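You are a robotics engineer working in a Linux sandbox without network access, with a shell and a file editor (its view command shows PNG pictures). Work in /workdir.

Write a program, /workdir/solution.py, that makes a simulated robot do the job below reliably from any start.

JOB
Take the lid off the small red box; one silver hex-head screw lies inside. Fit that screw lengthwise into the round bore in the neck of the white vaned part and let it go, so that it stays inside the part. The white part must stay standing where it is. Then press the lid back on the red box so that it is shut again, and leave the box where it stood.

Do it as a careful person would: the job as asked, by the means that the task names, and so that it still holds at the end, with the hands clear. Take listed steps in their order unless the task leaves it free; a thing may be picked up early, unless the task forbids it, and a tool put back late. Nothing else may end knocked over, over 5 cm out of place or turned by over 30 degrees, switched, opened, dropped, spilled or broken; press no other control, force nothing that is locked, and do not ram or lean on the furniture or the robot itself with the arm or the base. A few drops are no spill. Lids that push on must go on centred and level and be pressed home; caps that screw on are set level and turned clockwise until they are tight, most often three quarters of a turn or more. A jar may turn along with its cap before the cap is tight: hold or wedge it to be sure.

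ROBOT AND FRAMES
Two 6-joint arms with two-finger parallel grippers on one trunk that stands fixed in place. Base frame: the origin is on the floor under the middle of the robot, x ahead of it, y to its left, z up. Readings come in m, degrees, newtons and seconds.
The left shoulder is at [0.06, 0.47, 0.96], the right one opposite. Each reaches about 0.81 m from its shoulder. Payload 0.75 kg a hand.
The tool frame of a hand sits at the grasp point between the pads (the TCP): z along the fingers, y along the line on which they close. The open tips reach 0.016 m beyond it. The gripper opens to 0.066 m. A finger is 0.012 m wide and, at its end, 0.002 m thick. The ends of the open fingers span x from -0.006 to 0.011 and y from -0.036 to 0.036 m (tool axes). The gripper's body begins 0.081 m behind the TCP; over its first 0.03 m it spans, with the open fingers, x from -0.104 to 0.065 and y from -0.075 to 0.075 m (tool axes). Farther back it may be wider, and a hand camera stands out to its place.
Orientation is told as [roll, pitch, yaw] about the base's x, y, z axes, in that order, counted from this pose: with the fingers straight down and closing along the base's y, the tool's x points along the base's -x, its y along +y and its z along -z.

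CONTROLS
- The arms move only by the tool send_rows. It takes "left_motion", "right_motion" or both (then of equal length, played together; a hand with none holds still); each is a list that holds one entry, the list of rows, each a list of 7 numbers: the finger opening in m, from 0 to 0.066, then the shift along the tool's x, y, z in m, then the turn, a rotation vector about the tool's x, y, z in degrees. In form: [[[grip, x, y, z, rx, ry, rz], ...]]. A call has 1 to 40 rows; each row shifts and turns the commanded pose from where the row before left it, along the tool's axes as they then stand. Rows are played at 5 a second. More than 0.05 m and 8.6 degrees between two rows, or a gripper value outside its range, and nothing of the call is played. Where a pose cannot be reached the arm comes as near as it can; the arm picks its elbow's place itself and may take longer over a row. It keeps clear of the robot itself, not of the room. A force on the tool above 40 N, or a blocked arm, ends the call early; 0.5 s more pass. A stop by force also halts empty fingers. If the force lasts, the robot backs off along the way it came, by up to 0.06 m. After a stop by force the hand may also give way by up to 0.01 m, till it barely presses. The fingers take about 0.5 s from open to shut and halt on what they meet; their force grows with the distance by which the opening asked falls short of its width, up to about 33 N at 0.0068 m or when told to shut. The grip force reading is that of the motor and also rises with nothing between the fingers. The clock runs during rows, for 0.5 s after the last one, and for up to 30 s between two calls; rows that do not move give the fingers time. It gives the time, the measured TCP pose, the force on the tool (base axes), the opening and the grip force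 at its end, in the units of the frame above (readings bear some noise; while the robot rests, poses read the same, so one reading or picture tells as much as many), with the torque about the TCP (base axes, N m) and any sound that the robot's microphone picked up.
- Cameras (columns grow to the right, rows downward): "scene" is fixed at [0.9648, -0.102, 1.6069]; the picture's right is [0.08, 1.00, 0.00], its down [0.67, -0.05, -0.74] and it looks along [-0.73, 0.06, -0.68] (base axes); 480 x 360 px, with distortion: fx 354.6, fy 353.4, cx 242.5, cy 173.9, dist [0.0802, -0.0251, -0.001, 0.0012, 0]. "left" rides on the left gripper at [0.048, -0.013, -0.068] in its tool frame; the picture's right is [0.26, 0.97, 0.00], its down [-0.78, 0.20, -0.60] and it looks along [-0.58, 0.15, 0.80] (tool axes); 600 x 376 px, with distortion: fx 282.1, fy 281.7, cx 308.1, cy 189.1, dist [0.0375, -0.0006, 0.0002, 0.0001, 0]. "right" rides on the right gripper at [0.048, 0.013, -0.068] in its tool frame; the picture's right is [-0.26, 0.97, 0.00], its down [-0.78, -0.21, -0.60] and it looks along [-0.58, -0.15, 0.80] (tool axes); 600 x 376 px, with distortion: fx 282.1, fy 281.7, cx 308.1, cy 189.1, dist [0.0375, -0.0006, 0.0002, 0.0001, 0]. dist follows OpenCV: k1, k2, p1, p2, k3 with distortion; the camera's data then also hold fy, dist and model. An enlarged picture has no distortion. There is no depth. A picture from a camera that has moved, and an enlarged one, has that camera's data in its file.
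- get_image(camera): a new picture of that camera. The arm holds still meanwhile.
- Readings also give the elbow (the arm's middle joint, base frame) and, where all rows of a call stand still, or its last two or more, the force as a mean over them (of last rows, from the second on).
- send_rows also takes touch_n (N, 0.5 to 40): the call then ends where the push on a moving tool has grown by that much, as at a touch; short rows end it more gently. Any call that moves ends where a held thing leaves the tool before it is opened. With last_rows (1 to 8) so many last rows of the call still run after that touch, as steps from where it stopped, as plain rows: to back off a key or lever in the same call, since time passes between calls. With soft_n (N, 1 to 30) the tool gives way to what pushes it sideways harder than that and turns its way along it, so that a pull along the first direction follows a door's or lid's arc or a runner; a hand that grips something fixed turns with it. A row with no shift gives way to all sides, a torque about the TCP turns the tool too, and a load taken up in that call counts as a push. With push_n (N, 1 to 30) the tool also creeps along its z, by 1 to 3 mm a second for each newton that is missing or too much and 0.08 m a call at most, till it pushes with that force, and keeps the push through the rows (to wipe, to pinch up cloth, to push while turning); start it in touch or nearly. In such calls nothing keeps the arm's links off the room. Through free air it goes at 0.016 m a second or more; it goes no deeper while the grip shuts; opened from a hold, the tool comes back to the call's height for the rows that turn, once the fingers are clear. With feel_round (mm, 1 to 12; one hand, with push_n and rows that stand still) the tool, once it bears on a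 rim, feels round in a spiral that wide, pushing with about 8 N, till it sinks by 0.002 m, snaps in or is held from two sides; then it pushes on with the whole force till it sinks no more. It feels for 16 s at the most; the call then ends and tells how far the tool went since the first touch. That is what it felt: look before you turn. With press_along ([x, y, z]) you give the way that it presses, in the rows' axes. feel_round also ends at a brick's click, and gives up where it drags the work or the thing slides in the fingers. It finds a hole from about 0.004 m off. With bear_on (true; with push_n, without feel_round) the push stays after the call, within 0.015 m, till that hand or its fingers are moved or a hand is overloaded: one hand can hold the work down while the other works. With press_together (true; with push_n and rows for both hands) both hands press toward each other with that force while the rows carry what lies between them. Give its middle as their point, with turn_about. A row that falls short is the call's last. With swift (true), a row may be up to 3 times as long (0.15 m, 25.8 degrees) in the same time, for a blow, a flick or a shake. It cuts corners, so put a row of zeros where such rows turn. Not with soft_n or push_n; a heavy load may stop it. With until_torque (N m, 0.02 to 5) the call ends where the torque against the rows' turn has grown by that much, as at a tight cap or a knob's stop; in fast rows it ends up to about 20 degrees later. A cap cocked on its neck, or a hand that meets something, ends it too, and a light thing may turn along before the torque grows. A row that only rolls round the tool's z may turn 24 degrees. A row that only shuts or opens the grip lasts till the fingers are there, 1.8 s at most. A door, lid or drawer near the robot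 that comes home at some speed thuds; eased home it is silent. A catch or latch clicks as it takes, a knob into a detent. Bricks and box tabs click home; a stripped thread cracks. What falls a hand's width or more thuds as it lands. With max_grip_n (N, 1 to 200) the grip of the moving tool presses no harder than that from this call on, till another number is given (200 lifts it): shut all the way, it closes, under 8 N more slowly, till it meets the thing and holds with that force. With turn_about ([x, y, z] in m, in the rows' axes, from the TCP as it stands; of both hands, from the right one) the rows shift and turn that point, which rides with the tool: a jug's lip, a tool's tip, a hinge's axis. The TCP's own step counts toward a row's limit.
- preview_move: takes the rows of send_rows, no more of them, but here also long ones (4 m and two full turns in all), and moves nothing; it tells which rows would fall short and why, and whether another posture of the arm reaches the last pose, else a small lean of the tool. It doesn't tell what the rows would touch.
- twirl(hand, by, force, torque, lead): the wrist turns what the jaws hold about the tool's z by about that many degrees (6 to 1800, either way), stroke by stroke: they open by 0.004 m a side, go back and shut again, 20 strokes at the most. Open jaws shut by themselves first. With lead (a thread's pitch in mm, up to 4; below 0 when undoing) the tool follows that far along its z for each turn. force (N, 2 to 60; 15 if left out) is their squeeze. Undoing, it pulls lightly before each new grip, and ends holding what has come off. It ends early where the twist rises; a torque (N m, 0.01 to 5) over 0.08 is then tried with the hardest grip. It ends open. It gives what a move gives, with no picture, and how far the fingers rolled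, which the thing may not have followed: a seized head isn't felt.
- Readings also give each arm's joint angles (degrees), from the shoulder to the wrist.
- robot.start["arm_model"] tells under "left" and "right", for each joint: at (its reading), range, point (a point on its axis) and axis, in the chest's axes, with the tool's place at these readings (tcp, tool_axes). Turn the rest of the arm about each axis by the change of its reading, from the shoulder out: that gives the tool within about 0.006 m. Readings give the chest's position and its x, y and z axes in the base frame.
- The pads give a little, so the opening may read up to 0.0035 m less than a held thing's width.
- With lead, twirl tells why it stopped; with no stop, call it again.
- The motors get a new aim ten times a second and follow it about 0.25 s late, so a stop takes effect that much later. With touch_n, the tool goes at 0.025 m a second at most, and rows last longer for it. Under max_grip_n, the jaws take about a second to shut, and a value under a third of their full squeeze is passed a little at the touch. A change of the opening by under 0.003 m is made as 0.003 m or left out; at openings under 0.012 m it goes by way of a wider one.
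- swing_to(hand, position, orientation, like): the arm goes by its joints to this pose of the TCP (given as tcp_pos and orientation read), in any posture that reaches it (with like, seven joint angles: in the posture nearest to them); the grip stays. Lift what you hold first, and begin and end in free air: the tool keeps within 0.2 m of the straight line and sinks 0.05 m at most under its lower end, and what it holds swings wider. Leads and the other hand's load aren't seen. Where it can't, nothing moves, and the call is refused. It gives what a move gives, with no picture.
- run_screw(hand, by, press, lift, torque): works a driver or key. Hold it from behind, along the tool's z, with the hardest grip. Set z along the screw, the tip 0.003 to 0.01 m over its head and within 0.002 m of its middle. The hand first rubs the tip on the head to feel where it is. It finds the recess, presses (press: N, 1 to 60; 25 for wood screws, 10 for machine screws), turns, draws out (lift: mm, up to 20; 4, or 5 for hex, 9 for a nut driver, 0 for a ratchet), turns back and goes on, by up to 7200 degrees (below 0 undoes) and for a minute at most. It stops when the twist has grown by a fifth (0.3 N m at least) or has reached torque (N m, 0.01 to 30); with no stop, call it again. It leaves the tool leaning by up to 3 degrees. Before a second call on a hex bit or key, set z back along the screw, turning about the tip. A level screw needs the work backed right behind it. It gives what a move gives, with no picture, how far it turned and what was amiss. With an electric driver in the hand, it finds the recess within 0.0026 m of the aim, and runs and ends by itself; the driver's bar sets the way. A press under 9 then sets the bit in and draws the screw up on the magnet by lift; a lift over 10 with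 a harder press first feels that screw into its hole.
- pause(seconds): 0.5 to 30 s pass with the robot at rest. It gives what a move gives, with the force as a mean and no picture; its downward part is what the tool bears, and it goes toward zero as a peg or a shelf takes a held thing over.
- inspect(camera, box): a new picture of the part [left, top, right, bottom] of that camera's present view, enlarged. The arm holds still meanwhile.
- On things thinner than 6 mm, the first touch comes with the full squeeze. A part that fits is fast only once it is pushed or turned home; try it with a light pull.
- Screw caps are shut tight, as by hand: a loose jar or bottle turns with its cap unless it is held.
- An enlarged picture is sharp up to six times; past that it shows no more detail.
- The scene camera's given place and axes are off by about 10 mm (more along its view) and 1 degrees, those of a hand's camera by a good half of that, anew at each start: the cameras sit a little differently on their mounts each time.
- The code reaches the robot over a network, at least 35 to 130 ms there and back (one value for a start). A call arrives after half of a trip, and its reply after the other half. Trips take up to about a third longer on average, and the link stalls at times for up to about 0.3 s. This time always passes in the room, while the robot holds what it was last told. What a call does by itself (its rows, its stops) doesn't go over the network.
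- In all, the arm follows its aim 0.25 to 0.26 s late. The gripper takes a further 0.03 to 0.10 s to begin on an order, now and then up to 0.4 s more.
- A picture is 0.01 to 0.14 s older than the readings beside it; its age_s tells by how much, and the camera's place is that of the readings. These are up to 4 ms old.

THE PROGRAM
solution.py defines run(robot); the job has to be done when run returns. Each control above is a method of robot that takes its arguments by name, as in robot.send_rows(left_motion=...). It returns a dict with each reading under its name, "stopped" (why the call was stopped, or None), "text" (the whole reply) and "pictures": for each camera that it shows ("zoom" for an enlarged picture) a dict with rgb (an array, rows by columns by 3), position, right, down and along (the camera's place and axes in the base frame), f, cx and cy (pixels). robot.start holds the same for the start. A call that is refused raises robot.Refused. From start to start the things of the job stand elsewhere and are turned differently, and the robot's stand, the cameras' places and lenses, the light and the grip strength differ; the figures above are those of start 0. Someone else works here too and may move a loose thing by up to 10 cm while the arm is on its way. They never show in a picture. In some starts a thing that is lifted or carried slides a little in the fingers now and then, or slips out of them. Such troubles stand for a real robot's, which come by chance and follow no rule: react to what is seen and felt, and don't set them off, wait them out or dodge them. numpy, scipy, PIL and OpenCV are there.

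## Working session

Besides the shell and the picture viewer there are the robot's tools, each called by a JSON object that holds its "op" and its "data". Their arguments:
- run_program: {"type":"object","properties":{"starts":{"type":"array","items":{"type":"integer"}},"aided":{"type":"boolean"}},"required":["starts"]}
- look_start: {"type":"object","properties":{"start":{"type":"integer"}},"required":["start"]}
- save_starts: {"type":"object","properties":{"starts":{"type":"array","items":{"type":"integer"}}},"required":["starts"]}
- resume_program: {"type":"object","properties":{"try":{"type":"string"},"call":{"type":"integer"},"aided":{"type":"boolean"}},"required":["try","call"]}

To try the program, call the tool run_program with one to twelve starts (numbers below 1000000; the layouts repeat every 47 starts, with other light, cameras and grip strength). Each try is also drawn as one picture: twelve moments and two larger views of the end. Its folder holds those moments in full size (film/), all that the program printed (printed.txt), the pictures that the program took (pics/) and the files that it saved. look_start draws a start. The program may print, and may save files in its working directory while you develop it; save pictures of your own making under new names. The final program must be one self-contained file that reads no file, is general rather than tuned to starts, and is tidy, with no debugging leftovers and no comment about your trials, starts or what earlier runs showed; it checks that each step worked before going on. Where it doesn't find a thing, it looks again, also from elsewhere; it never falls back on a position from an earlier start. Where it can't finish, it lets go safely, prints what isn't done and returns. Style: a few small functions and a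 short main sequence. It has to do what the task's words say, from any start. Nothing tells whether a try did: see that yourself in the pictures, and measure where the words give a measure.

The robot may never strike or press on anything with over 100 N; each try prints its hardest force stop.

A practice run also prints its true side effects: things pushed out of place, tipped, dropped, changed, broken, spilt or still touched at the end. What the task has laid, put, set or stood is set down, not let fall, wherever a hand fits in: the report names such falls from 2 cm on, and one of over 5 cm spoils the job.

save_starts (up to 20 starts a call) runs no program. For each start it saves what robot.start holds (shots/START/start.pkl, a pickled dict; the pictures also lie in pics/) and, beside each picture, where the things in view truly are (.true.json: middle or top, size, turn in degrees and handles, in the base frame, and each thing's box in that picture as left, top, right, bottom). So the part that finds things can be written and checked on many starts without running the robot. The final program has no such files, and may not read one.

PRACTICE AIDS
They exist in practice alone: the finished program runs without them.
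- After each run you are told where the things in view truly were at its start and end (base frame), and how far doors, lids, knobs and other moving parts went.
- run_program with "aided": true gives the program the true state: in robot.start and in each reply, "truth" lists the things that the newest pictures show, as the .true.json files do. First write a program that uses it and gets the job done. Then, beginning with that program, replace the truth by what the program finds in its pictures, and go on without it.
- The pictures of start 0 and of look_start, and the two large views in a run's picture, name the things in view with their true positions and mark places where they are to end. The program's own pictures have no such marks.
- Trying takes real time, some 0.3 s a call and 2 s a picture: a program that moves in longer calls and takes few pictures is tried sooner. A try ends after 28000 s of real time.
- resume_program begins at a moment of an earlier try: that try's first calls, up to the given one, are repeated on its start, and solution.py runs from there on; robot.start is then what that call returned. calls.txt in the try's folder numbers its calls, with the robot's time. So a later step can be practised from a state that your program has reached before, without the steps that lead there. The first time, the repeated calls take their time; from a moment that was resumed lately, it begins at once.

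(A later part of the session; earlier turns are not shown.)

```bash
cd /workdir && cat dev/src/e_look.py dev/src/f_job.py
```

```text
# ---------------------------------------------------------------- looking for things

SWEEPS = ((0, 0.06), (0, 0.0), (15, 0.03))    # lean of the hand, and where a row of views begins


def sweep(cell, hand, lean, start):
    """Views of the bench from a row of places above it."""
    views = []
    for y in start + 0.13 * np.arange(3):
        travel(cell, hand, hand.posture(frame(pointing(0, lean), (0.28, y * hand.side, 1.09))))
        views.append(hand.look())
    park(cell, hand)
    return views


def spread_out(choices, count):
    """So many of the outlooks, as unlike each other as can be."""
    chosen = sorted(choices, key=lambda choice: norm(choice[0][[3, 5]]))[:1]
    while chosen and len(chosen) < min(count, len(choices)):
        chosen.append(max(choices, key=lambda c: min(norm((c[0] - d[0]) * [2, 2, 2, 1, 1, 0.5]) for d in chosen)))
    return [posture for posture, _ in chosen]


def calibrate_arms(cell, box):
    """Find the errors of the joint readings from views of the box; gives the box's pose and the views."""
    sightings = []
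    for hand in cell.hands:
        for posture in spread_out(outlooks(cell, hand, apply(box, 0.03 * Z), (0.22, 0.26, 0.3, 0.35, 0.4), PART_TOP), 5):
            travel(cell, hand, posture)
            view = hand.look()
            found = recognise(view, SHUT_BOX, box)
            sightings += [(view, found[2])] if found else []
        park(cell, hand)
    if min(sum(view.hand is hand for view, _ in sightings) for hand in cell.hands) < 2:
        raise Trouble("a hand does not get a good sight of the box")
    box, errors, miss = fit_red(sightings, SHUT_BOX, box)
    note("calibrated", len(sightings), round(miss, 2), *[np.degrees(e) for e in errors.values()])  # dbg
    if miss > 5:
        raise Trouble("the views of the box disagree")
    for hand in cell.hands:
        hand.error = hand.usual_error = errors[hand]
    return box, [view for view, _ in sightings]


def survey(cell):
    """Find the box and the white part, calibrate cameras and arms, and map the bench."""
    views, box = [], None
    for row in SWEEPS:
        for hand in cell.hands:
            views += sweep(cell, hand, *row)
            calibrate_camera(hand, [view for view in views if view.hand is hand])
        if box is None:
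            seen = max(filter(None, (recognise(view, SHUT_BOX) for view in views)), key=lambda found: len(found[2]), default=None)
            box, more = calibrate_arms(cell, seen[0]) if seen else (None, [])
        mouth = None if box is None else first(find_mouth(view, box[:3, 3], 0.45) for view in views[::-1])
        if mouth is not None:
            cell.box, cell.mouth = box, np.r_[mouth[:2], PART_TOP]
            cell.free, cell.tall = map_bench(views + more, box, mouth)
            return
    raise Trouble("the red box and the white part were not both found")


def search(cell, hand, target, spot, height=PART_TOP, cost=None):
    """What spot() finds in a view: first from outlooks on the target, then from all over the bench."""
    choices, hand.error = outlooks(cell, hand, target, (0.2, 0.25, 0.3, 0.36), height), hand.usual_error
    for posture in [min(choices, key=cost)[0]] * bool(cost and choices) + spread_out(choices, 2):
        travel(cell, hand, posture)
        found = spot(hand.look())
        if found is not None:
            return found
    park(cell, hand)
    lookers = [h for h in cell.hands if h.pose[2, 3] > PART_TOP]
    return first(spot(view) for row in SWEEPS for looker in lookers for view in sweep(cell, looker, *row))


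def in_the_way(cell, hand, name=None):
    """The bodies that may hide a thing from this hand's camera."""
    other, red = cell.other(hand), {"box": (cell.box, OPEN_BOX), "lid": (cell.lid, LOOSE_LID)}
    bodies = [apply(other.pose, points) for points in (finger_points(other.width, [1]), finger_points(other.width, [-1]), GRIPPER)]
    bodies += [apply(pose, np.vstack(shape)) for key, (pose, shape) in red.items() if name not in (None, key) and pose is not None]
    return bodies + [apply(hand.pose, hand.load)]


def check_part(cell, hand, near, within=0.12):
    """Before a hand takes up a posture near the white part, see that the part still stands where it did."""
    if near is None or from_part(body(hand, near), cell.mouth) > within:
        return
    mouth = search(cell, hand, cell.mouth, lambda view: find_mouth(view, cell.mouth, 0.14, in_the_way(cell, view.hand)),
                   cost=lambda choice: norm((choice[0] - near) * [2, 2, 2, 1, 1, 0.5]) + 3 * norm((choice[1] - cell.mouth)[:2]))
    if mouth is None:
        raise Trouble("the white part is not to be seen")
    if norm((mouth - cell.mouth)[:2]) > 0.022:
        cell.mouth = np.r_[mouth[:2], PART_TOP]
        raise Trouble("the white part has been moved")


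def locate(cell, hand, name, rotation, length):
    """Go close to the box or the lid, turned as the hand will work, and see just where it is from there."""
    known, shape = getattr(cell, name), LOOSE_LID if name == "lid" else SHUT_BOX if cell.shut else OPEN_BOX
    target, hand.error = apply(known, 0.01 * Z if name == "lid" else 0.035 * Z), hand.usual_error
    spot = lambda view: recognise(view, shape, known, in_the_way(cell, view.hand, name))
    travel(cell, hand, hand.posture(view_pose(hand, rotation, target, length)))
    close = spot(hand.look())
    found = close or search(cell, hand, target, spot)
    if found is None:
        raise Trouble(f"the {name} is not to be seen")
    twist = (yaw_of(inv(known) @ found[0]) + 90) % 180 - 90
    setattr(cell, name, standing(*found[0][:2, 3], yaw_of(known) + twist))
    note("  located", name, hand.name, (found[0] - known)[:2, 3] * 1e3, round(twist, 1), np.degrees(found[1] - hand.usual_error), off_truth(name, found[0]))  # dbg
    if not close or distance(found[0], known) > 0.035 or abs(twist) > 20:
        raise Trouble(f"the {name} is not where it was")
    hand.error = found[1]


def spot_screw(cell, view):
    """The screw's pose if this view shows it, in the open box or dropped on the bench."""
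    found = recognise(view, OPEN_BOX, cell.box, in_the_way(cell, view.hand, "box"))
    if found:
        cell.box, view.hand.error = found[:2]
        inside = [view.covered(apply(cell.box, slab(*BOX[:2] - WALL, 0.003, heights)), 0) for heights in ([BOX[2]], [FLOOR, HEAD])]
        screw = find_screw(view, TABLE + FLOOR, inside[0] & inside[1] & view.clear())
        if screw is not None:
            return screw
    places = view.onto(np.argwhere(np.ones_like(view.valid))[:, ::-1], TABLE)
    part = cell.mouth + np.vstack([circle(0.055, -0.16), circle(0.055, -0.085), circle(NECK + 0.005, 0)])
    hidden = in_the_way(cell, view.hand, "lid") + [part]
    return find_screw(view, TABLE, (lookup(cell.free, places) > 0.004).reshape(view.valid.shape) & view.clear(hidden))


def overhead(target):
    """A cost that prefers the outlooks straight above a target."""
    return lambda choice: norm((choice[1] - target) * [1, 1, 0.3])


def look_into_bore(cell, hand):
    """Whether the screw is seen in the bore, by a camera held over its axis."""
    poses = (view_pose(hand, pointing(hand.azimuth(cell.mouth) + skew, lean, roll), cell.mouth, 0.17)
             for lean, roll in ((-21, 0), (21, 180)) for skew in (0, 40, -40, 80, -80))
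    hand.error = hand.usual_error
    travel(cell, hand, first(cell.posture(hand, pose, OPEN) for pose in poses))
    for _ in range(3):
        view = hand.look()
        mouth = find_mouth(view, cell.mouth, 0.04)
        if mouth is None:
            return False
        aside = (mouth - view.pose[:3, 3]) * [1, 1, 0]
        if norm(aside) < 0.012:
            return screw_in_bore(view, mouth)
        hand.move(shifted(hand.pose, aside))
    return False

# ---------------------------------------------------------------- small moves

def withdraw(hand, length=0.06):
    """Draw the hand back along its fingers."""
    hand.move(shifted(hand.pose, -length * hand.pose[:3, 2]))


def pinch(hand, thing, grip, widths):
    hand.relax()
    hand.jaws(0)
    note("  gripped", thing, hand.width, state())  # dbg
    if not widths[0] < hand.width < widths[1]:
        raise Trouble(f"the fingers missed the {thing}")
    hand.thing, hand.hold = thing, inv(grip)


def let_go(hand, width=OPEN):
    hand.relax()
    hand.thing = None
    hand.jaws(width)
    withdraw(hand)


def take_handle(cell, hand, name, grip):
    """Pinch the handle of the shut box or of the loose lid by its ends."""
    goal = lambda: (cell.lid if name == "lid" else lid_on(cell.box)) @ grip
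    park(cell, cell.other(hand))
    check_part(cell, hand, hand.posture(goal()))
    locate(cell, hand, name, goal()[:3, :3], 0.17)
    hand.move(shifted(goal(), -0.03 * goal()[:3, 2]), trim=1)
    hand.move(goal(), 0.008, trim=2)
    note("  at handle", hand.name, (hand.pose - goal())[:3, 3] * 1e3)  # dbg
    pinch(hand, "lid", grip, 2 * HANDLE[1] + np.array([-0.005, 0.005]))
    cell.home = cell.box if cell.home is None else cell.home


def carry_box(cell, place):
    """Carry the shut box by its handle, just above the bench, to a new place."""
    plan = carrier(cell, lid_on(cell.box), lid_on(place))
    if plan is None:
        raise Trouble("no hand can carry the box to its place")
    hand, grip = plan
    note("carry", hand.name, (place - cell.box)[:2, 3] * 1e3, round(yaw_of(inv(cell.box) @ place)))  # dbg
    take_handle(cell, hand, "box", grip)
    goal = place @ inv(cell.box) @ hand.pose
    hand.move(shifted(hand.pose, 0.005 * Z), 0.005)
    hand.move(shifted(goal, 0.005 * Z), 0.012)
    hand.move(goal, 0.005, trim=1)
    cell.box = place
    let_go(hand)


def pry(cell, lifter, holder, inward):
    """With the lid held up by its handle, press fingertips on the wall and slide them up under the rim."""
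    apart = lambda: apply(holder.pose, TIP) - apply(lifter.pose, TIP)
    lifter.move(shifted(lifter.pose, 0.003 * Z))
    start, along = apart(), (holder.aim[:3, :3].T @ inward).tolist()
    a0 = lifter.pose[:3, 3]  # dbg
    note("  pry from", apply(inv(cell.box), apply(holder.pose, TIP)) * 1e3, state())  # dbg
    for force in (4, 6, 7, 8, 8, 8, 9, 9, 10, 10, 11, 12):
        path = [holder.ik(shifted(holder.aim, rise * Z), holder.q) for rise in (0.001, 0.002)]
        holder.play(path, push_n=force, press_along=along)
        note("  pry", force, "rel", (apart() - start) * 1e3, "A", (lifter.pose[:3, 3] - a0) * 1e3, state()[:70])  # dbg
        if not cell.shut or norm(apart() - start) > 0.02:
            break
    holder.aim = holder.fk(holder.q + holder.pushing(force * inward, apply(holder.pose, TIP)))


def pop_lid(cell):
    """One hand takes the lid's handle, the other pries at the box's end wall."""
    plan = opening_plan(cell, cell.box)
    if plan is None:
        carry_box(cell, working_place(cell))
        plan = opening_plan(cell, cell.box)
    if plan is None:
        raise Trouble("the two hands cannot both reach the box")
    (lifter, grip, push, inward), holder = plan, cell.other(plan[0])
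    note("plan", lifter.name, np.degrees(holder.posture(cell.box @ push)))  # dbg
    take_handle(cell, lifter, "box", grip)
    check_part(cell, holder, holder.posture(cell.box @ push))
    locate(cell, holder, "box", (cell.box @ push)[:3, :3], 0.22)
    push, inward = cell.box @ push, cell.box[:3, :3] @ inward
    holder.jaws(0)
    holder.move(shifted(push, -0.012 * inward), trim=1)
    holder.move(push, 0.005, trim=1)
    pry(cell, lifter, holder, inward)
    snapshot(cell, holder)  # dbg
    holder.move(shifted(push, -0.012 * inward), 0.01)
    if not cell.shut:
        lifter.move(shifted(lifter.pose, 0.02 * Z), 0.005)
    holder.settle(holder.q)
    note("  lifted", state())  # dbg
    park(cell, holder)
    if cell.shut:
        raise Trouble("the lid did not come off")


def lay_lid(cell, hand):
    """Lay the lid that a hand holds on a bare place of the bench."""
    hand.hold = fit_held_lid(hand.look(), hand.hold)
    grip, twist = inv(hand.hold), yaw_of(inv(cell.box) @ hand.pose @ hand.hold)
    spot = lid_spot(cell, hand, grip, cell.box @ frame(turn(Z, 180 * round(twist / 180))))
    if spot is None:
        raise Trouble("there is no bare place for the lid")
    travel(cell, hand, hand.posture(shifted(spot @ grip, 0.025 * Z)))
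    hand.move(shifted(spot @ grip, -0.002 * Z), 0.006)
    note("  lid laid", (spot - cell.box)[:2, 3] * 1e3, state())  # dbg
    cell.lid = spot
    let_go(hand)


def find_lid(cell):
    """Look for the lid after it has slipped from the fingers."""
    hand = cell.nearest_first(cell.box)[0]
    spot = lambda view: recognise(view, LOOSE_LID, None, in_the_way(cell, view.hand, "lid"))
    found = search(cell, hand, cell.box[:3, 3], spot)
    if found is None:
        raise Trouble("the lid is not to be seen")
    cell.lid = found[0]
    note("  found lid", off_truth("lid", cell.lid))  # dbg


def take_screw(cell):
    """Find the screw and pick it up by its shank."""
    looker, target = cell.nearest_first(cell.box)[0], apply(cell.box, 0.02 * Z)
    park(cell, cell.other(looker))
    screw = search(cell, looker, target, lambda view: spot_screw(cell, view), TABLE + 0.08, overhead(target))
    if screw is None:
        raise Trouble("the screw is not to be seen")
    box = cell.box if screw[2, 3] > TABLE + FLOOR / 2 else None
    note("screw", box is not None, (inv(cell.box) @ screw)[:2, 3] * 1e3, round(yaw_of(inv(cell.box) @ screw), 1), state())  # dbg
    for end, hand in product((1, -1), cell.nearest_first(screw)):
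        park(cell, cell.other(hand))
        grip = screw_plan(cell, hand, screw, box, end)
        if grip is not None:
            break
    else:
        raise Trouble("no hand can reach both the screw and the bore")
    check_part(cell, hand, hand.posture(screw @ grip))
    if box is None:
        travel(cell, hand, hand.posture(view_pose(hand, (screw @ grip)[:3, :3], screw[:3, 3], 0.17)))
        seen, screw = screw, spot_screw(cell, hand.look())
        if screw is None or distance(screw, seen) > 0.03 or abs(yaw_of(inv(seen) @ screw)) > 25:
            raise Trouble("the screw is not where it was")
    else:
        locate(cell, hand, "box", (screw @ grip)[:3, :3], 0.17)
        screw = cell.box @ inv(box) @ screw
    goal = screw @ grip
    hand.jaws(PINCH)
    hand.move(shifted(goal, -0.05 * goal[:3, 2]), trim=2)
    hand.move(goal, 0.006, trim=2)
    note("  at screw", hand.name, end, (hand.pose - goal)[:3, 3] * 1e3, state())  # dbg
    snapshot(cell, hand)  # dbg
    pinch(hand, "screw", grip, (0.005, 0.013))
    hand.move(shifted(hand.pose, 0.06 * Z), 0.01)


def drop_screw(cell, hand):
    """Lower the screw that a hand holds into the bore and let it go."""
    plan = insertion(cell, hand, inv(hand.hold))
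    if plan is None:
        raise Trouble("the hand does not reach the bore")
    pose, depth = plan
    outlook = hand.posture(mouth_view(hand, pose, cell.mouth))
    check_part(cell, hand, outlook, 1)
    travel(cell, hand, outlook)
    mouth = find_mouth(hand.look(), cell.mouth, 0.03, in_the_way(cell, hand))
    if mouth is None:
        raise Trouble("the bore is not to be seen")
    goal = shifted(pose, mouth)
    hand.move(shifted(goal, (depth + 0.012) * Z), trim=2)
    note("  over bore", depth, state())  # dbg
    hand.move(goal, 0.006, trim=1)
    note("  in bore", hand.width, (hand.pose - goal)[:3, 3] * 1e3, state())  # dbg
    snapshot(cell, hand)  # dbg
    if hand.thing is None or distance(hand.pose, goal) > 0.008:
        raise Trouble("the screw did not enter the bore")
    hand.relax()
    hand.thing = None
    hand.jaws(PINCH + 0.004)
    hand.move(shifted(hand.pose, 0.03 * Z))
    hand.jaws(OPEN)


def press_lid(cell):
    """Take the lid from the bench, centre it over the box and press till it snaps."""
    turns = [frame(turn(Z, 180 * round(yaw_of(inv(cell.box) @ cell.lid) / 180 + more))) for more in (0, 1)]
    plan = first(found and (*found, turned) for turned in turns for found in [carrier(cell, lid_on(cell.box) @ turned, cell.lid)])
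    if plan is None:
        raise Trouble("no hand reaches both the lid and the box")
    hand, grip, turned = plan
    park(cell, cell.other(hand))
    check_part(cell, hand, hand.posture(lid_on(cell.box) @ turned @ grip))
    locate(cell, hand, "box", (cell.box @ turned @ grip)[:3, :3], 0.17)
    seat, error_at_box = lid_on(cell.box) @ turned, hand.error
    take_handle(cell, hand, "lid", grip)
    cell.lid = None
    hand.move(shifted(hand.pose, 0.015 * Z), 0.008)
    hand.error = error_at_box
    travel(cell, hand, hand.posture(shifted(seat @ grip, 0.03 * Z)))
    hand.hold = fit_held_lid(hand.look(), hand.hold)
    goal = seat @ inv(hand.hold)
    hand.move(shifted(goal, 0.006 * Z), 0.008, trim=2)
    note("  over box", (hand.pose - goal)[:3, 3] * 1e3, state())  # dbg
    hand.move(goal, 0.004)
    rest = hand.q
    for force in (5, 9, 13, 18):
        hand.play([rest + hand.pushing(-force * Z, seat[:3, 3])] * 2)
        note("  press", force, state())  # dbg
        if cell.shut:
            return let_go(hand)
    raise Trouble("the lid did not snap on")


def recover(cell):
    """After a trouble, free the hands and draw them clear; a loose lid is laid down, the screw is kept."""
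    for hand in sorted(cell.hands, key=lambda hand: bool(hand.thing)):
        hand.settle(hand.q)
        if hand.thing == "lid" and cell.shut:
            hand.move(shifted(hand.pose, (TABLE + BOX[2] - (hand.pose @ hand.hold)[2, 3]) * Z), 0.004)
            let_go(hand)
        elif hand.thing and hand.pose[2, 3] < PART_TOP + 0.05:
            hand.move(shifted(hand.pose, 0.03 * Z), 0.008)
        elif hand.pose[2, 3] < TABLE + 0.07:
            let_go(hand, min(hand.width + 0.006, OPEN))
        if hand.thing == "lid":
            lay_lid(cell, hand)
        park(cell, hand)


# ---------------------------------------------------------------- the job

def take_lid_off(cell):
    if cell.shut:
        pop_lid(cell)
        lay_lid(cell, cell.holding("lid"))
    if cell.lid is None:
        find_lid(cell)


def fit_screw(cell):
    if cell.holding("screw") is None:
        take_screw(cell)
    hand = cell.holding("screw")
    drop_screw(cell, hand)
    seen = look_into_bore(cell, hand)
    note("  seen", seen, state())  # dbg
    park(cell, hand)


def put_lid_on(cell):
    if not cell.shut:
        if cell.lid is None:
            find_lid(cell)
        press_lid(cell)


def put_box_back(cell):
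    for _ in range(2):
        hand, grip = carrier(cell, lid_on(cell.box)) or (cell.nearest_first(cell.box)[0], frame(DOWN))
        locate(cell, hand, "box", (cell.box @ grip)[:3, :3], 0.17)
        twist = (yaw_of(inv(cell.box) @ cell.home) + 90) % 180 - 90
        if distance(cell.box, cell.home) < 0.01 and abs(twist) < 5:
            return
        carry_box(cell, standing(*cell.home[:2, 3], yaw_of(cell.box) + twist))


def persist(cell, step, attempts=6):
    """Try a step till it works; gives whether it did."""
    for _ in range(attempts):
        try:
            step(cell)
            note("done", step.__name__, state())  # dbg
            return True
        except Trouble as trouble:
            print(f"{step.__name__}: {trouble}")
            note("    ", state())  # dbg
        for _ in range(3):
            try:
                recover(cell)
                break
            except Trouble as trouble:
                print(f"recover: {trouble}")
    return False


def run(robot):
    robot = watch(robot)  # dbg
    cell = Cell(robot)
    for hand in cell.hands:
        hand.settle(hand.posture(home(hand)))
    for step in (survey, take_lid_off, fit_screw, put_lid_on, put_box_back):
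        if not persist(cell, step):
            print("Not done:", step.__name__)
            break
    for hand in cell.hands:
        park(cell, hand)
```

```bash
cd /workdir && cat dev/debug.py dev/build.sh dev/ed.py dev/p2.py dev/pall.sh dev/rs.py dev/h.py dev/t1.py; ls runs | tail -20
```

```text
import time, pickle
np.set_printoptions(precision=1, suppress=True, linewidth=220)
class Watch:
    def __init__(s, robot):
        s.robot, s.start, s.Refused, s.truth, s.t, s.n, s.pics = robot, robot.start, robot.Refused, {}, 0, 0, []
        s.take(robot.start)
    def take(s, r):
        s.t = r.get("time_s", s.t)
        for k in s.truth: s.truth[k]["old"] = "~"
        for t in r.get("truth", []) or []: s.truth[t["name"]] = dict(t, old="")
        for l in r["text"].splitlines():
            if not l.startswith(("left_", "right_", "chest", "time_s", "truth", "arm_model")) and s.n and "picture" not in l and "joints allow" not in l and "so far" not in l and l != "taken": print("   TEXT", s.n, l[:260])
    def __getattr__(s, k):
        def f(**a):
            r = getattr(s.robot, k)(**a); s.n += 1; s.take(r); return r
        return f
def watch(robot):
    global W
    W = Watch(robot); return W
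def note(*a): print("%3d" % W.n, *a)
def state():
    out = []
    for k, n in (("parts box", "B"), ("parts box lid", "L"), ("boxed bolt", "S"), ("calibration master", "W")):
        t = W.truth.get(k)
        if t: out.append("%s%s(%.1f %.1f %.1f y%d t%d)" % (n, t["old"], *(np.array(t["centre"]) * 1e3), t["yaw"], t["tilt"]))
    return " ".join(out)
def off_truth(name, pose):
    t = W.truth.get({"box": "parts box", "lid": "parts box lid"}[name])
    return t and ("off", (pose[:2, 3] - t["centre"][:2]) * 1e3)
def snapshot(cell, hand=None):
    if W.truth: W.get_image(camera=hand.name if hand else "scene")
_look = Hand.look
def _logged(self):
    p = self.call("get_image", camera=self.name)["pictures"][self.name]
    W.pics.append(dict(n=W.n, hand=self.name, pic=p, q=self.q, width=self.width, error=self.error, usual=self.usual_error, camera=self.camera, truth={k: dict(v) for k, v in W.truth.items()}))
    return View(p, self)
Hand.look = _logged
_run = run
def run(robot):
    t = time.process_time()
    try: _run(robot)
    finally:
        print("cpu", round(time.process_time() - t), "sim", W.t, "calls", W.n)
        pickle.dump((dict(robot.start), W.pics), open("looks.pkl", "wb"))
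cd /workdir
if [ "$1" = final ]; then cat dev/src/[a-s]_*.py | grep -v '# dbg$' > solution.py; else cat dev/src/[a-s]_*.py dev/debug.py $2 > solution.py; fi
python3 -c "import ast;ast.parse(open('solution.py').read())"; wc -l solution.py
def sub(p,*pairs):
    p='/workdir/dev/'+p; s=open(p).read()
    for a,b in zip(pairs[::2],pairs[1::2]):
        assert a in s,(p,a); s=s.replace(a,b)
    open(p,'w').write(s)
def cut(p,a,b,new):
    p='/workdir/dev/'+p; s=open(p).read(); i=s.index(a); j=s.index(b,i) if b else len(s)
    open(p,'w').write(s[:i]+new+s[j:])
def note(*a): pass
exec(open('/workdir/dev/off.py').read())
sys.path.insert(0,'/workdir/dev'); from lay import things
def fake(s):
    st=pickle.load(open(f'/workdir/shots/{s}/start.pkl','rb')); c=Cell(types.SimpleNamespace(start=st))
    th=things(s)+(things(s+47) if s+47<60 else []); g=lambda n:sorted({tuple(t['centre'][:2]) for t in th if t['name']==n})
    b=g('parts box')[0]; w=g('calibration master')[0]; cs=[x for x in g('swirler casting') if x[0]<.72]
    nom=min((.38,.43,.48),key=lambda x:abs(x-b[0])) if not cs else round(cs[0][0]-.18,2)
    if not cs: cs=[(nom+.18,-.135),(nom+.19,.005)]
    if len(cs)==1 and cs[0][1]>-.05: cs=[(cs[0][0]-.01,cs[0][1]-.14),cs[0]]; nom=cs[0][0]-.18
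    c.box=standing(*b); c.mouth=np.r_[w,PART_TOP]; P=BENCH[...,:2]
    tall=np.any([norm(P-x,axis=2)<.055 for x in cs],0)|(P[...,0]>nom+.28)
    right=min(max(cs[0][1]-.215,-.43),b[1]-.1)
    taken=tall|(P[...,0]<nom-.16)|(P[...,1]<right)|(norm(P-w,axis=2)<.06)
    for h in c.hands: h.q=h.posture(home(h))
    c.free,c.tall=[CELL*distance_transform_edt(~m) for m in(taken,tall)]
    return c
if __name__=='__main__':
  for s in map(int,sys.argv[1:]):
    c=fake(s); t=time.time()
    try:
        box=c.box; stand=box if opening_plan(c,box) else working_place(c); A,grip,push,inw=opening_plan(c,stand); c.box=stand
        ang=lambda p:(round(np.degrees(np.arctan2(p[1,2],p[0,2]))),round(np.degrees(np.arccos(-p[2,2]))))
        A.q=A.posture(lid_on(stand)@grip); spot=lid_spot(c,A,grip,stand); B=c.other(A)
        print(s,box[:2,3],c.mouth[:2],A.name,'lean',ang(grip)[1],'stand',(stand-box)[:2,3],round(yaw_of(stand)),'push',ang(push),np.degrees(B.posture(stand@push)).round(),'spot',(spot-stand)[:2,3],round(yaw_of(spot)),end=' ')
        for h in c.hands: h.q=h.posture(home(h))
        for h in c.hands:
            g=screw_plan(c,h,stand@frame(position=(0,.012,FLOOR)),stand)
            if g is not None: p,d=insertion(c,h,g); print(h.name[0],ang(g),round(g[1,3],3),'ins',ang(p),'up' if p[2,0]>0 else 'down',d,end=' ')
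        print(round(time.time()-t,1))
    except Trouble as e: print(s,c.box[:2,3],c.mouth[:2],e,round(time.time()-t,1))
export OMP_NUM_THREADS=1 OPENBLAS_NUM_THREADS=1; cd /workdir; (timeout 500 python3 dev/p2.py 3 7 25 33 42 45 22 43 19 12 34 13 35 39 26 1 36 11 44 8 46 9 20 > /tmp/p1.txt 2>&1 &  timeout 500 python3 dev/p2.py 30 15 17 32 37 40 4 16 21 23 27 29 6 14 24 10 31 28 41 18 0 38 2 5 > /tmp/p2.txt 2>&1; wait); cat /tmp/p1.txt /tmp/p2.txt | sed 's/  */ /g; s/0\././g; s/\. / /g'
# build a resume experiment: python3 dev/rs.py START body.py
import sys,pickle,glob,numpy as np
s=pickle.load(open('/workdir/shots/%s/start.pkl'%sys.argv[1],'rb'))
def lit(o):
    if isinstance(o,dict): return {k:lit(v) for k,v in o.items() if k not in('rgb','text','truth')}
    if isinstance(o,np.ndarray): return o.tolist()
    if isinstance(o,(list,tuple)): return [lit(v) for v in o]
    if isinstance(o,np.generic): return o.item()
    return o
src=''.join(open(f).read() for f in sorted(glob.glob('/workdir/dev/src/[a-s]_*.py')))+open('/workdir/dev/debug.py').read()
src+='\nS0=%r\n'%lit(s)+'''
def resumed(robot, grips=(0,0), settle=True):
    now=dict(robot.start); w=watch(robot); w.start=S0; cell=Cell(w); w.start=now
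    for h,g in zip(cell.hands,grips):
        h.read(now); h.grip=g; h.aim=h.fk(h.q)
        if settle: h.settle(h.q)
    return cell
'''+open(sys.argv[2]).read()
open('/workdir/solution.py','w').write(src)
def tr(k): return np.array(W.truth[k]["centre"])
def reseat(cell, A):
    for _ in range(4):
        if cell.shut: break
        A.move(shifted(A.pose, (0.842 - tr("parts box lid")[2]) * Z), 0.005)
        for _ in range(2):
            yaw = W.truth["parts box"]["yaw"] - W.truth["parts box lid"]["yaw"]
            A.move(shifted(frame(turn(Z, yaw) @ A.pose[:3, :3], A.pose[:3, 3]), (tr("parts box") - tr("parts box lid")) * [1, 1, 0]), 0.004, trim=2)
        A.move(shifted(A.pose, (0.835 - tr("parts box lid")[2]) * Z), 0.004); rest = A.q
        for force in (5, 10):
            if not cell.shut: A.play([rest + A.pushing(-force * Z, A.pose[:3, 3])] * 2)
        note("reseat", cell.shut, state())
def harness(robot, trials, strategy):
    robot = watch(robot); cell = Cell(robot)
    for hand in cell.hands: hand.settle(hand.posture(home(hand)))
    survey(cell)
    if opening_plan(cell, cell.box) is None: carry_box(cell, working_place(cell))
    A, grip, push0, inward0 = opening_plan(cell, cell.box); B = cell.other(A)
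    take_handle(cell, A, "box", grip); base = A.pose; end = -inward0[1]
    check_part(cell, B, B.posture(cell.box @ push0))
    locate(cell, B, "box", (cell.box @ push0)[:3, :3], 0.22); t0 = tr("parts box"); box0 = cell.box
    inward = box0[:3, :3] @ inward0; last = None
    for lean, roll, width, height, extra in trials:
        B.jaws(width); found = None
        for lift, skew in product((0.003, 0.012, 0.022), (0, 15, -15, 28, -28)):
            R = pointing(-90 * end + skew, lean, roll); low = -np.sign(R[2, 1]) * width / 2 * R[:, 1]
            p = box0 @ tip_at(R, -inward0 * (BOX[1] + 0.003) + (height + lift) * Z - low)
            if cell.posture(B, p, width, 0.008) is not None and cell.posture(B, shifted(p, -0.03 * inward), width, 0.008) is not None:
                found = p; break
        if found is None: print("RESULT infeasible", lean, roll, width); continue
        try:
            A.move(shifted(base, lift * Z), 0.005)
            if last != (lean, roll, width): travel(cell, B, B.posture(shifted(p, -0.03 * inward + 0.01 * Z)))
            last = (lean, roll, width)
            p = shifted(p, (tr("parts box") - t0) * [1, 1, 0] + (tr("parts box")[2] - 0.8025 - lift) * Z)
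            B.move(shifted(p, -0.012 * inward), trim=1); B.move(p, 0.005, trim=1)
            apart = lambda: apply(B.pose, TIP) - apply(A.pose, TIP)
            start, log = apart(), []
            def step(tag, force, shift=(0, 0, 0), rot=None):
                if not cell.shut: return
                d = np.array(shift) @ np.array([inward, np.cross(Z, inward), Z]) / 1000
                ends = [shifted(B.aim, d * k) for k in (0.5, 1)]
                if rot is not None: ends = [e @ frame(position=TIP) @ frame(turn(rot[0], rot[1] * k)) @ frame(position=-TIP) for e, k in zip(ends, (0.5, 1))]
                B.play([B.ik(e, B.q) for e in ends], push_n=force, press_along=(B.aim[:3, :3].T @ inward).tolist())
                step.force = force
                log.append("%s:%.1f/%.1f" % (tag, (apart() - start)[2] * 1e3, (apart() - start) @ inward * 1e3))
            step.inward, step.start = inward, start
            strategy(cell, A, B, step, extra, log)
            print("RESULT", lean, roll, width, extra, "sk", skew, "li", lift, "POP" if not cell.shut else "none", *log)
            B.aim = B.fk(B.q + B.pushing(step.force * inward, apply(B.pose, TIP))); B.grip = width
            was = cell.shut; B.move(shifted(p, -0.025 * inward), 0.01); B.settle(B.q)
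            if was and not cell.shut: print("RESULT pop in retreat")
        except Trouble as e:
            print("RESULT trouble", lean, roll, e); B.settle(B.q); B.move(shifted(B.pose, -0.03 * inward), 0.01); A.settle(A.q); last = None
        if W.truth["parts box lid"]["tilt"] > 2 and cell.shut:
            A.settle(A.q); A.move(shifted(base, (tr("parts box") - t0) * [1, 1, 0]), 0.005, trim=1); A.jaws(OPEN)
            A.move(shifted(base, (tr("parts box") - t0) * [1, 1, 0]), 0.005, trim=1); A.relax(); A.jaws(0)
        reseat(cell, A)
        if not cell.shut or A.width < 0.04: return
def strategy(cell, A, B, step, kind, log):
    for f in (5, 8, 9): step("u", f, (0, 0, 4))
    inward, w0 = step.inward, B.grip
    low = TIP - np.sign(B.aim[2, 1]) * w0 / 2 * Y
    for call in range(4):
        if not cell.shut: return
        base, rows, last = B.aim, [], B.aim
        for k in (1, 2, 1, 0, -1, -2, -1, 0):
            s, g = k / 2, w0
            about = lambda R: base @ frame(position=low) @ frame(R) @ frame(position=-low)
            if kind == "side": p = shifted(base, 0.018 * s * np.cross(Z, inward))
            if kind == "updown": p = shifted(base, 0.016 * s * Z)
            if kind == "roll": p = about(turn(Z, 15 * s))
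            if kind == "pitch": p = about(turn(base[:3, :3].T @ np.cross(Z, inward), 7 * s))
            if kind == "grip": p, g = base, w0 - 0.008 * (k + 1) if k > 0 else w0 + 0.002 * (k < 0)
            if kind == "peck": p = shifted(base, 0.01 * (s - abs(s) / 2) * inward)
            d, last = inv(last) @ p, p
            rows.append([g, *d[:3, 3].tolist(), *np.degrees(spin(d[:3, :3])).tolist()])
        opt = {} if kind == "peck" else dict(push_n=9, press_along=(base[:3, :3].T @ inward).tolist())
        r = cell.call("send_rows", **{B.name + "_motion": [rows]}, **opt)
        log.append("W%.1f" % ((apply(B.pose, TIP) - apply(A.pose, TIP) - step.start)[2] * 1e3))
        if r["stopped"]: B.aim = B.fk(B.q); raise Trouble(r["stopped"])
def run(robot):
    kinds = ["side", "updown", "roll", "pitch", "grip", "peck"]
    harness(robot, [(70, 90, 0.026, 0.038, k) for k in kinds * 4], strategy)
095_start4
095_start5
095_start6
096_start3
097_start3
098_start0
098_start4
099_start0
099_start4
100_start4
101_start0
102_start0
103_start0
104_start1
104_start4
105_start1
106_start1
107_start1
108_start0
108_start4
```

```bash
cd /workdir && ls runs/096_start3/pics runs/097_start3/pics | head -40; cat runs/097_start3/printed.txt | cut -c1-220 | tail -30; cat dev/x2.py | head -50; cat dev/off.py dev/lk.py
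```

```text
runs/096_start3/pics:
159_right.json
159_right.png
161_right.json
161_right.png
163_right.json
163_right.png
165_right.json
165_right.png
167_right.json
167_right.png
169_right.json
169_right.png

runs/097_start3/pics:
162_right.json
162_right.png
164_right.json
164_right.png
166_right.json
166_right.png
168_right.json
168_right.png
[[-0.07, -0.92, 0.38], [-0.1, 0.38, 0.92], [-0.99, 0.03, -0.12]] [507.8  -0.5 962.8]
  1 B(471.0 -203.0 802.0 y-72 t0) L(585.0 -295.0 790.0 y-99 t0) S(514.0 8.0 952.0 y128 t91) W(512.0 6.0 860.0 y-34 t0)
  3 0.026 0.0256 [507.7  -0.5 963.1] B(471.0 -203.0 802.0 y-72 t0) L(585.0 -295.0 790.0 y-99 t0) S(512.0 2.0 863.0 y-102 t79) W(512.0 6.0 860.0 y-34 t0)
  5 [ 507.9   -1.7 1015.9] B(471.0 -203.0 802.0 y-72 t0) L(585.0 -295.0 790.0 y-99 t0) S(512.0 1.0 835.0 y-104 t83) W(512.0 6.0 860.0 y-34 t0)
  7 B(471.0 -203.0 802.0 y-72 t0) L(585.0 -295.0 790.0 y-99 t0) S(512.0 1.0 835.0 y-104 t83) W(512.0 6.0 860.0 y-34 t0)
def run(robot):
    r = robot.start; S = dict(r); P0 = {h: np.array(r[h + "_tcp_pos"]) for h in ("left", "right")}
    inward = np.array(INWARD, float)
    def go(tag, hand, d, n=2, **k):
        R = Rotation.from_euler("xyz", S[hand + "_orientation"], degrees=True).as_matrix() @ DOWN
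        if "push_n" in k: k["press_along"] = (R.T @ inward).tolist()
        v = np.array(d) @ np.array([inward, np.cross(Z, inward), Z]) / 1000
        r = robot.send_rows(**{hand + "_motion": [[[0, *(R.T @ v / n).tolist(), 0, 0, 0]] * n]}, **k); S.update(r)
        T = {t["name"]: t for t in r.get("truth", [])}
        s = " ".join("%s(%d t%d)" % (n, T[k]["centre"][2] * 1e3 + .5, T[k]["tilt"]) for k, n in (("parts box", "B"), ("parts box lid", "L")) if k in T)
        f = lambda h: (np.array(S[h + "_tcp_pos"]) - P0[h]) @ np.array([inward, np.cross(Z, inward), Z]).T * 1e3
        print(tag, "B", f(B), "A", f(A), s, *re.findall("heard:.*", r["text"]), r["stopped"] or "")
        if "pop" in r["text"]: raise SystemExit
    try: body_(go)
    except SystemExit: pass
import pickle,glob,sys,types,time
import numpy as np
np.set_printoptions(precision=2,suppress=True,linewidth=200)
for f in sorted(glob.glob('/workdir/dev/src/[a-s]_*.py')): exec(compile(open(f).read(),f,'exec'))
def load(run):
    st,D,LG=pickle.load(open(f'/workdir/runs/{run}/data.pkl','rb')); rb=types.SimpleNamespace(start=st)
    H={n:Hand(n,st,None) for n in('left','right')}; V=[]
    for d in D:
        h=H[d['hand']]; h.q=d['q']; h.width=d['width']; v=View(d['pic'],h); v.tag=d['tag']; v.truth={}
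        for t in d['truth']: v.truth.setdefault(t['name'],[]).append(np.array(t['centre']))
        V.append(v)
    return H,V,LG
RUNS=[f'021_start{s}' for s in(0,1,3,5,10,17,21,27,33,42,43)]
def sheet(ims,cols,sc=1,name='/workdir/dev/v.png'):
    ims=[cv2.resize(np.clip(i if i.ndim==3 else np.dstack([i]*3),0,255).astype(np.uint8),None,fx=sc,fy=sc,interpolation=cv2.INTER_AREA if sc<1 else cv2.INTER_CUBIC) for i in ims]
    h=max(i.shape[0] for i in ims); w=max(i.shape[1] for i in ims); S=np.zeros((-(-len(ims)//cols)*h,cols*w,3),np.uint8)
    for k,i in enumerate(ims): S[k//cols*h:k//cols*h+i.shape[0],k%cols*w:k%cols*w+i.shape[1]]=i
    cv2.imwrite(name,S[:,:,::-1])
def note(*a): print(*a)
exec(open('/workdir/dev/off.py').read())
def looks(run):
    run=glob.glob(f'/workdir/runs/{run}')[0]
    st,P=pickle.load(open(run+'/looks.pkl','rb')); c=Cell(types.SimpleNamespace(start=st)); out={}
    def get(n):
        d=[p for p in P if p['n']==n][0]; h=[h for h in c.hands if h.name==d['hand']][0]
        h.q,h.width,h.error,h.usual_error,h.camera=d['q'],d['width'],d['error'],d['usual'],d['camera']
        v=View(d['pic'],h); v.truth=d['truth']; v.n=n; return v
    return c,get,[p['n'] for p in P]
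def lab(v,im=None):
    im=np.ascontiguousarray(np.clip(v.rgb if im is None else im,0,255).astype(np.uint8)); cv2.putText(im,f'{v.n} {v.hand.name}',(5,20),0,.7,(255,255,0),2); return im
if __name__=='__main__':
    c,get,ns=looks(sys.argv[1]); print(ns)
    sel=[n for n in ns if int(sys.argv[2])<=n<=int(sys.argv[3])]
    sheet([lab(get(n)) for n in sel],3,float(sys.argv[4]) if len(sys.argv)>4 else .75)
```

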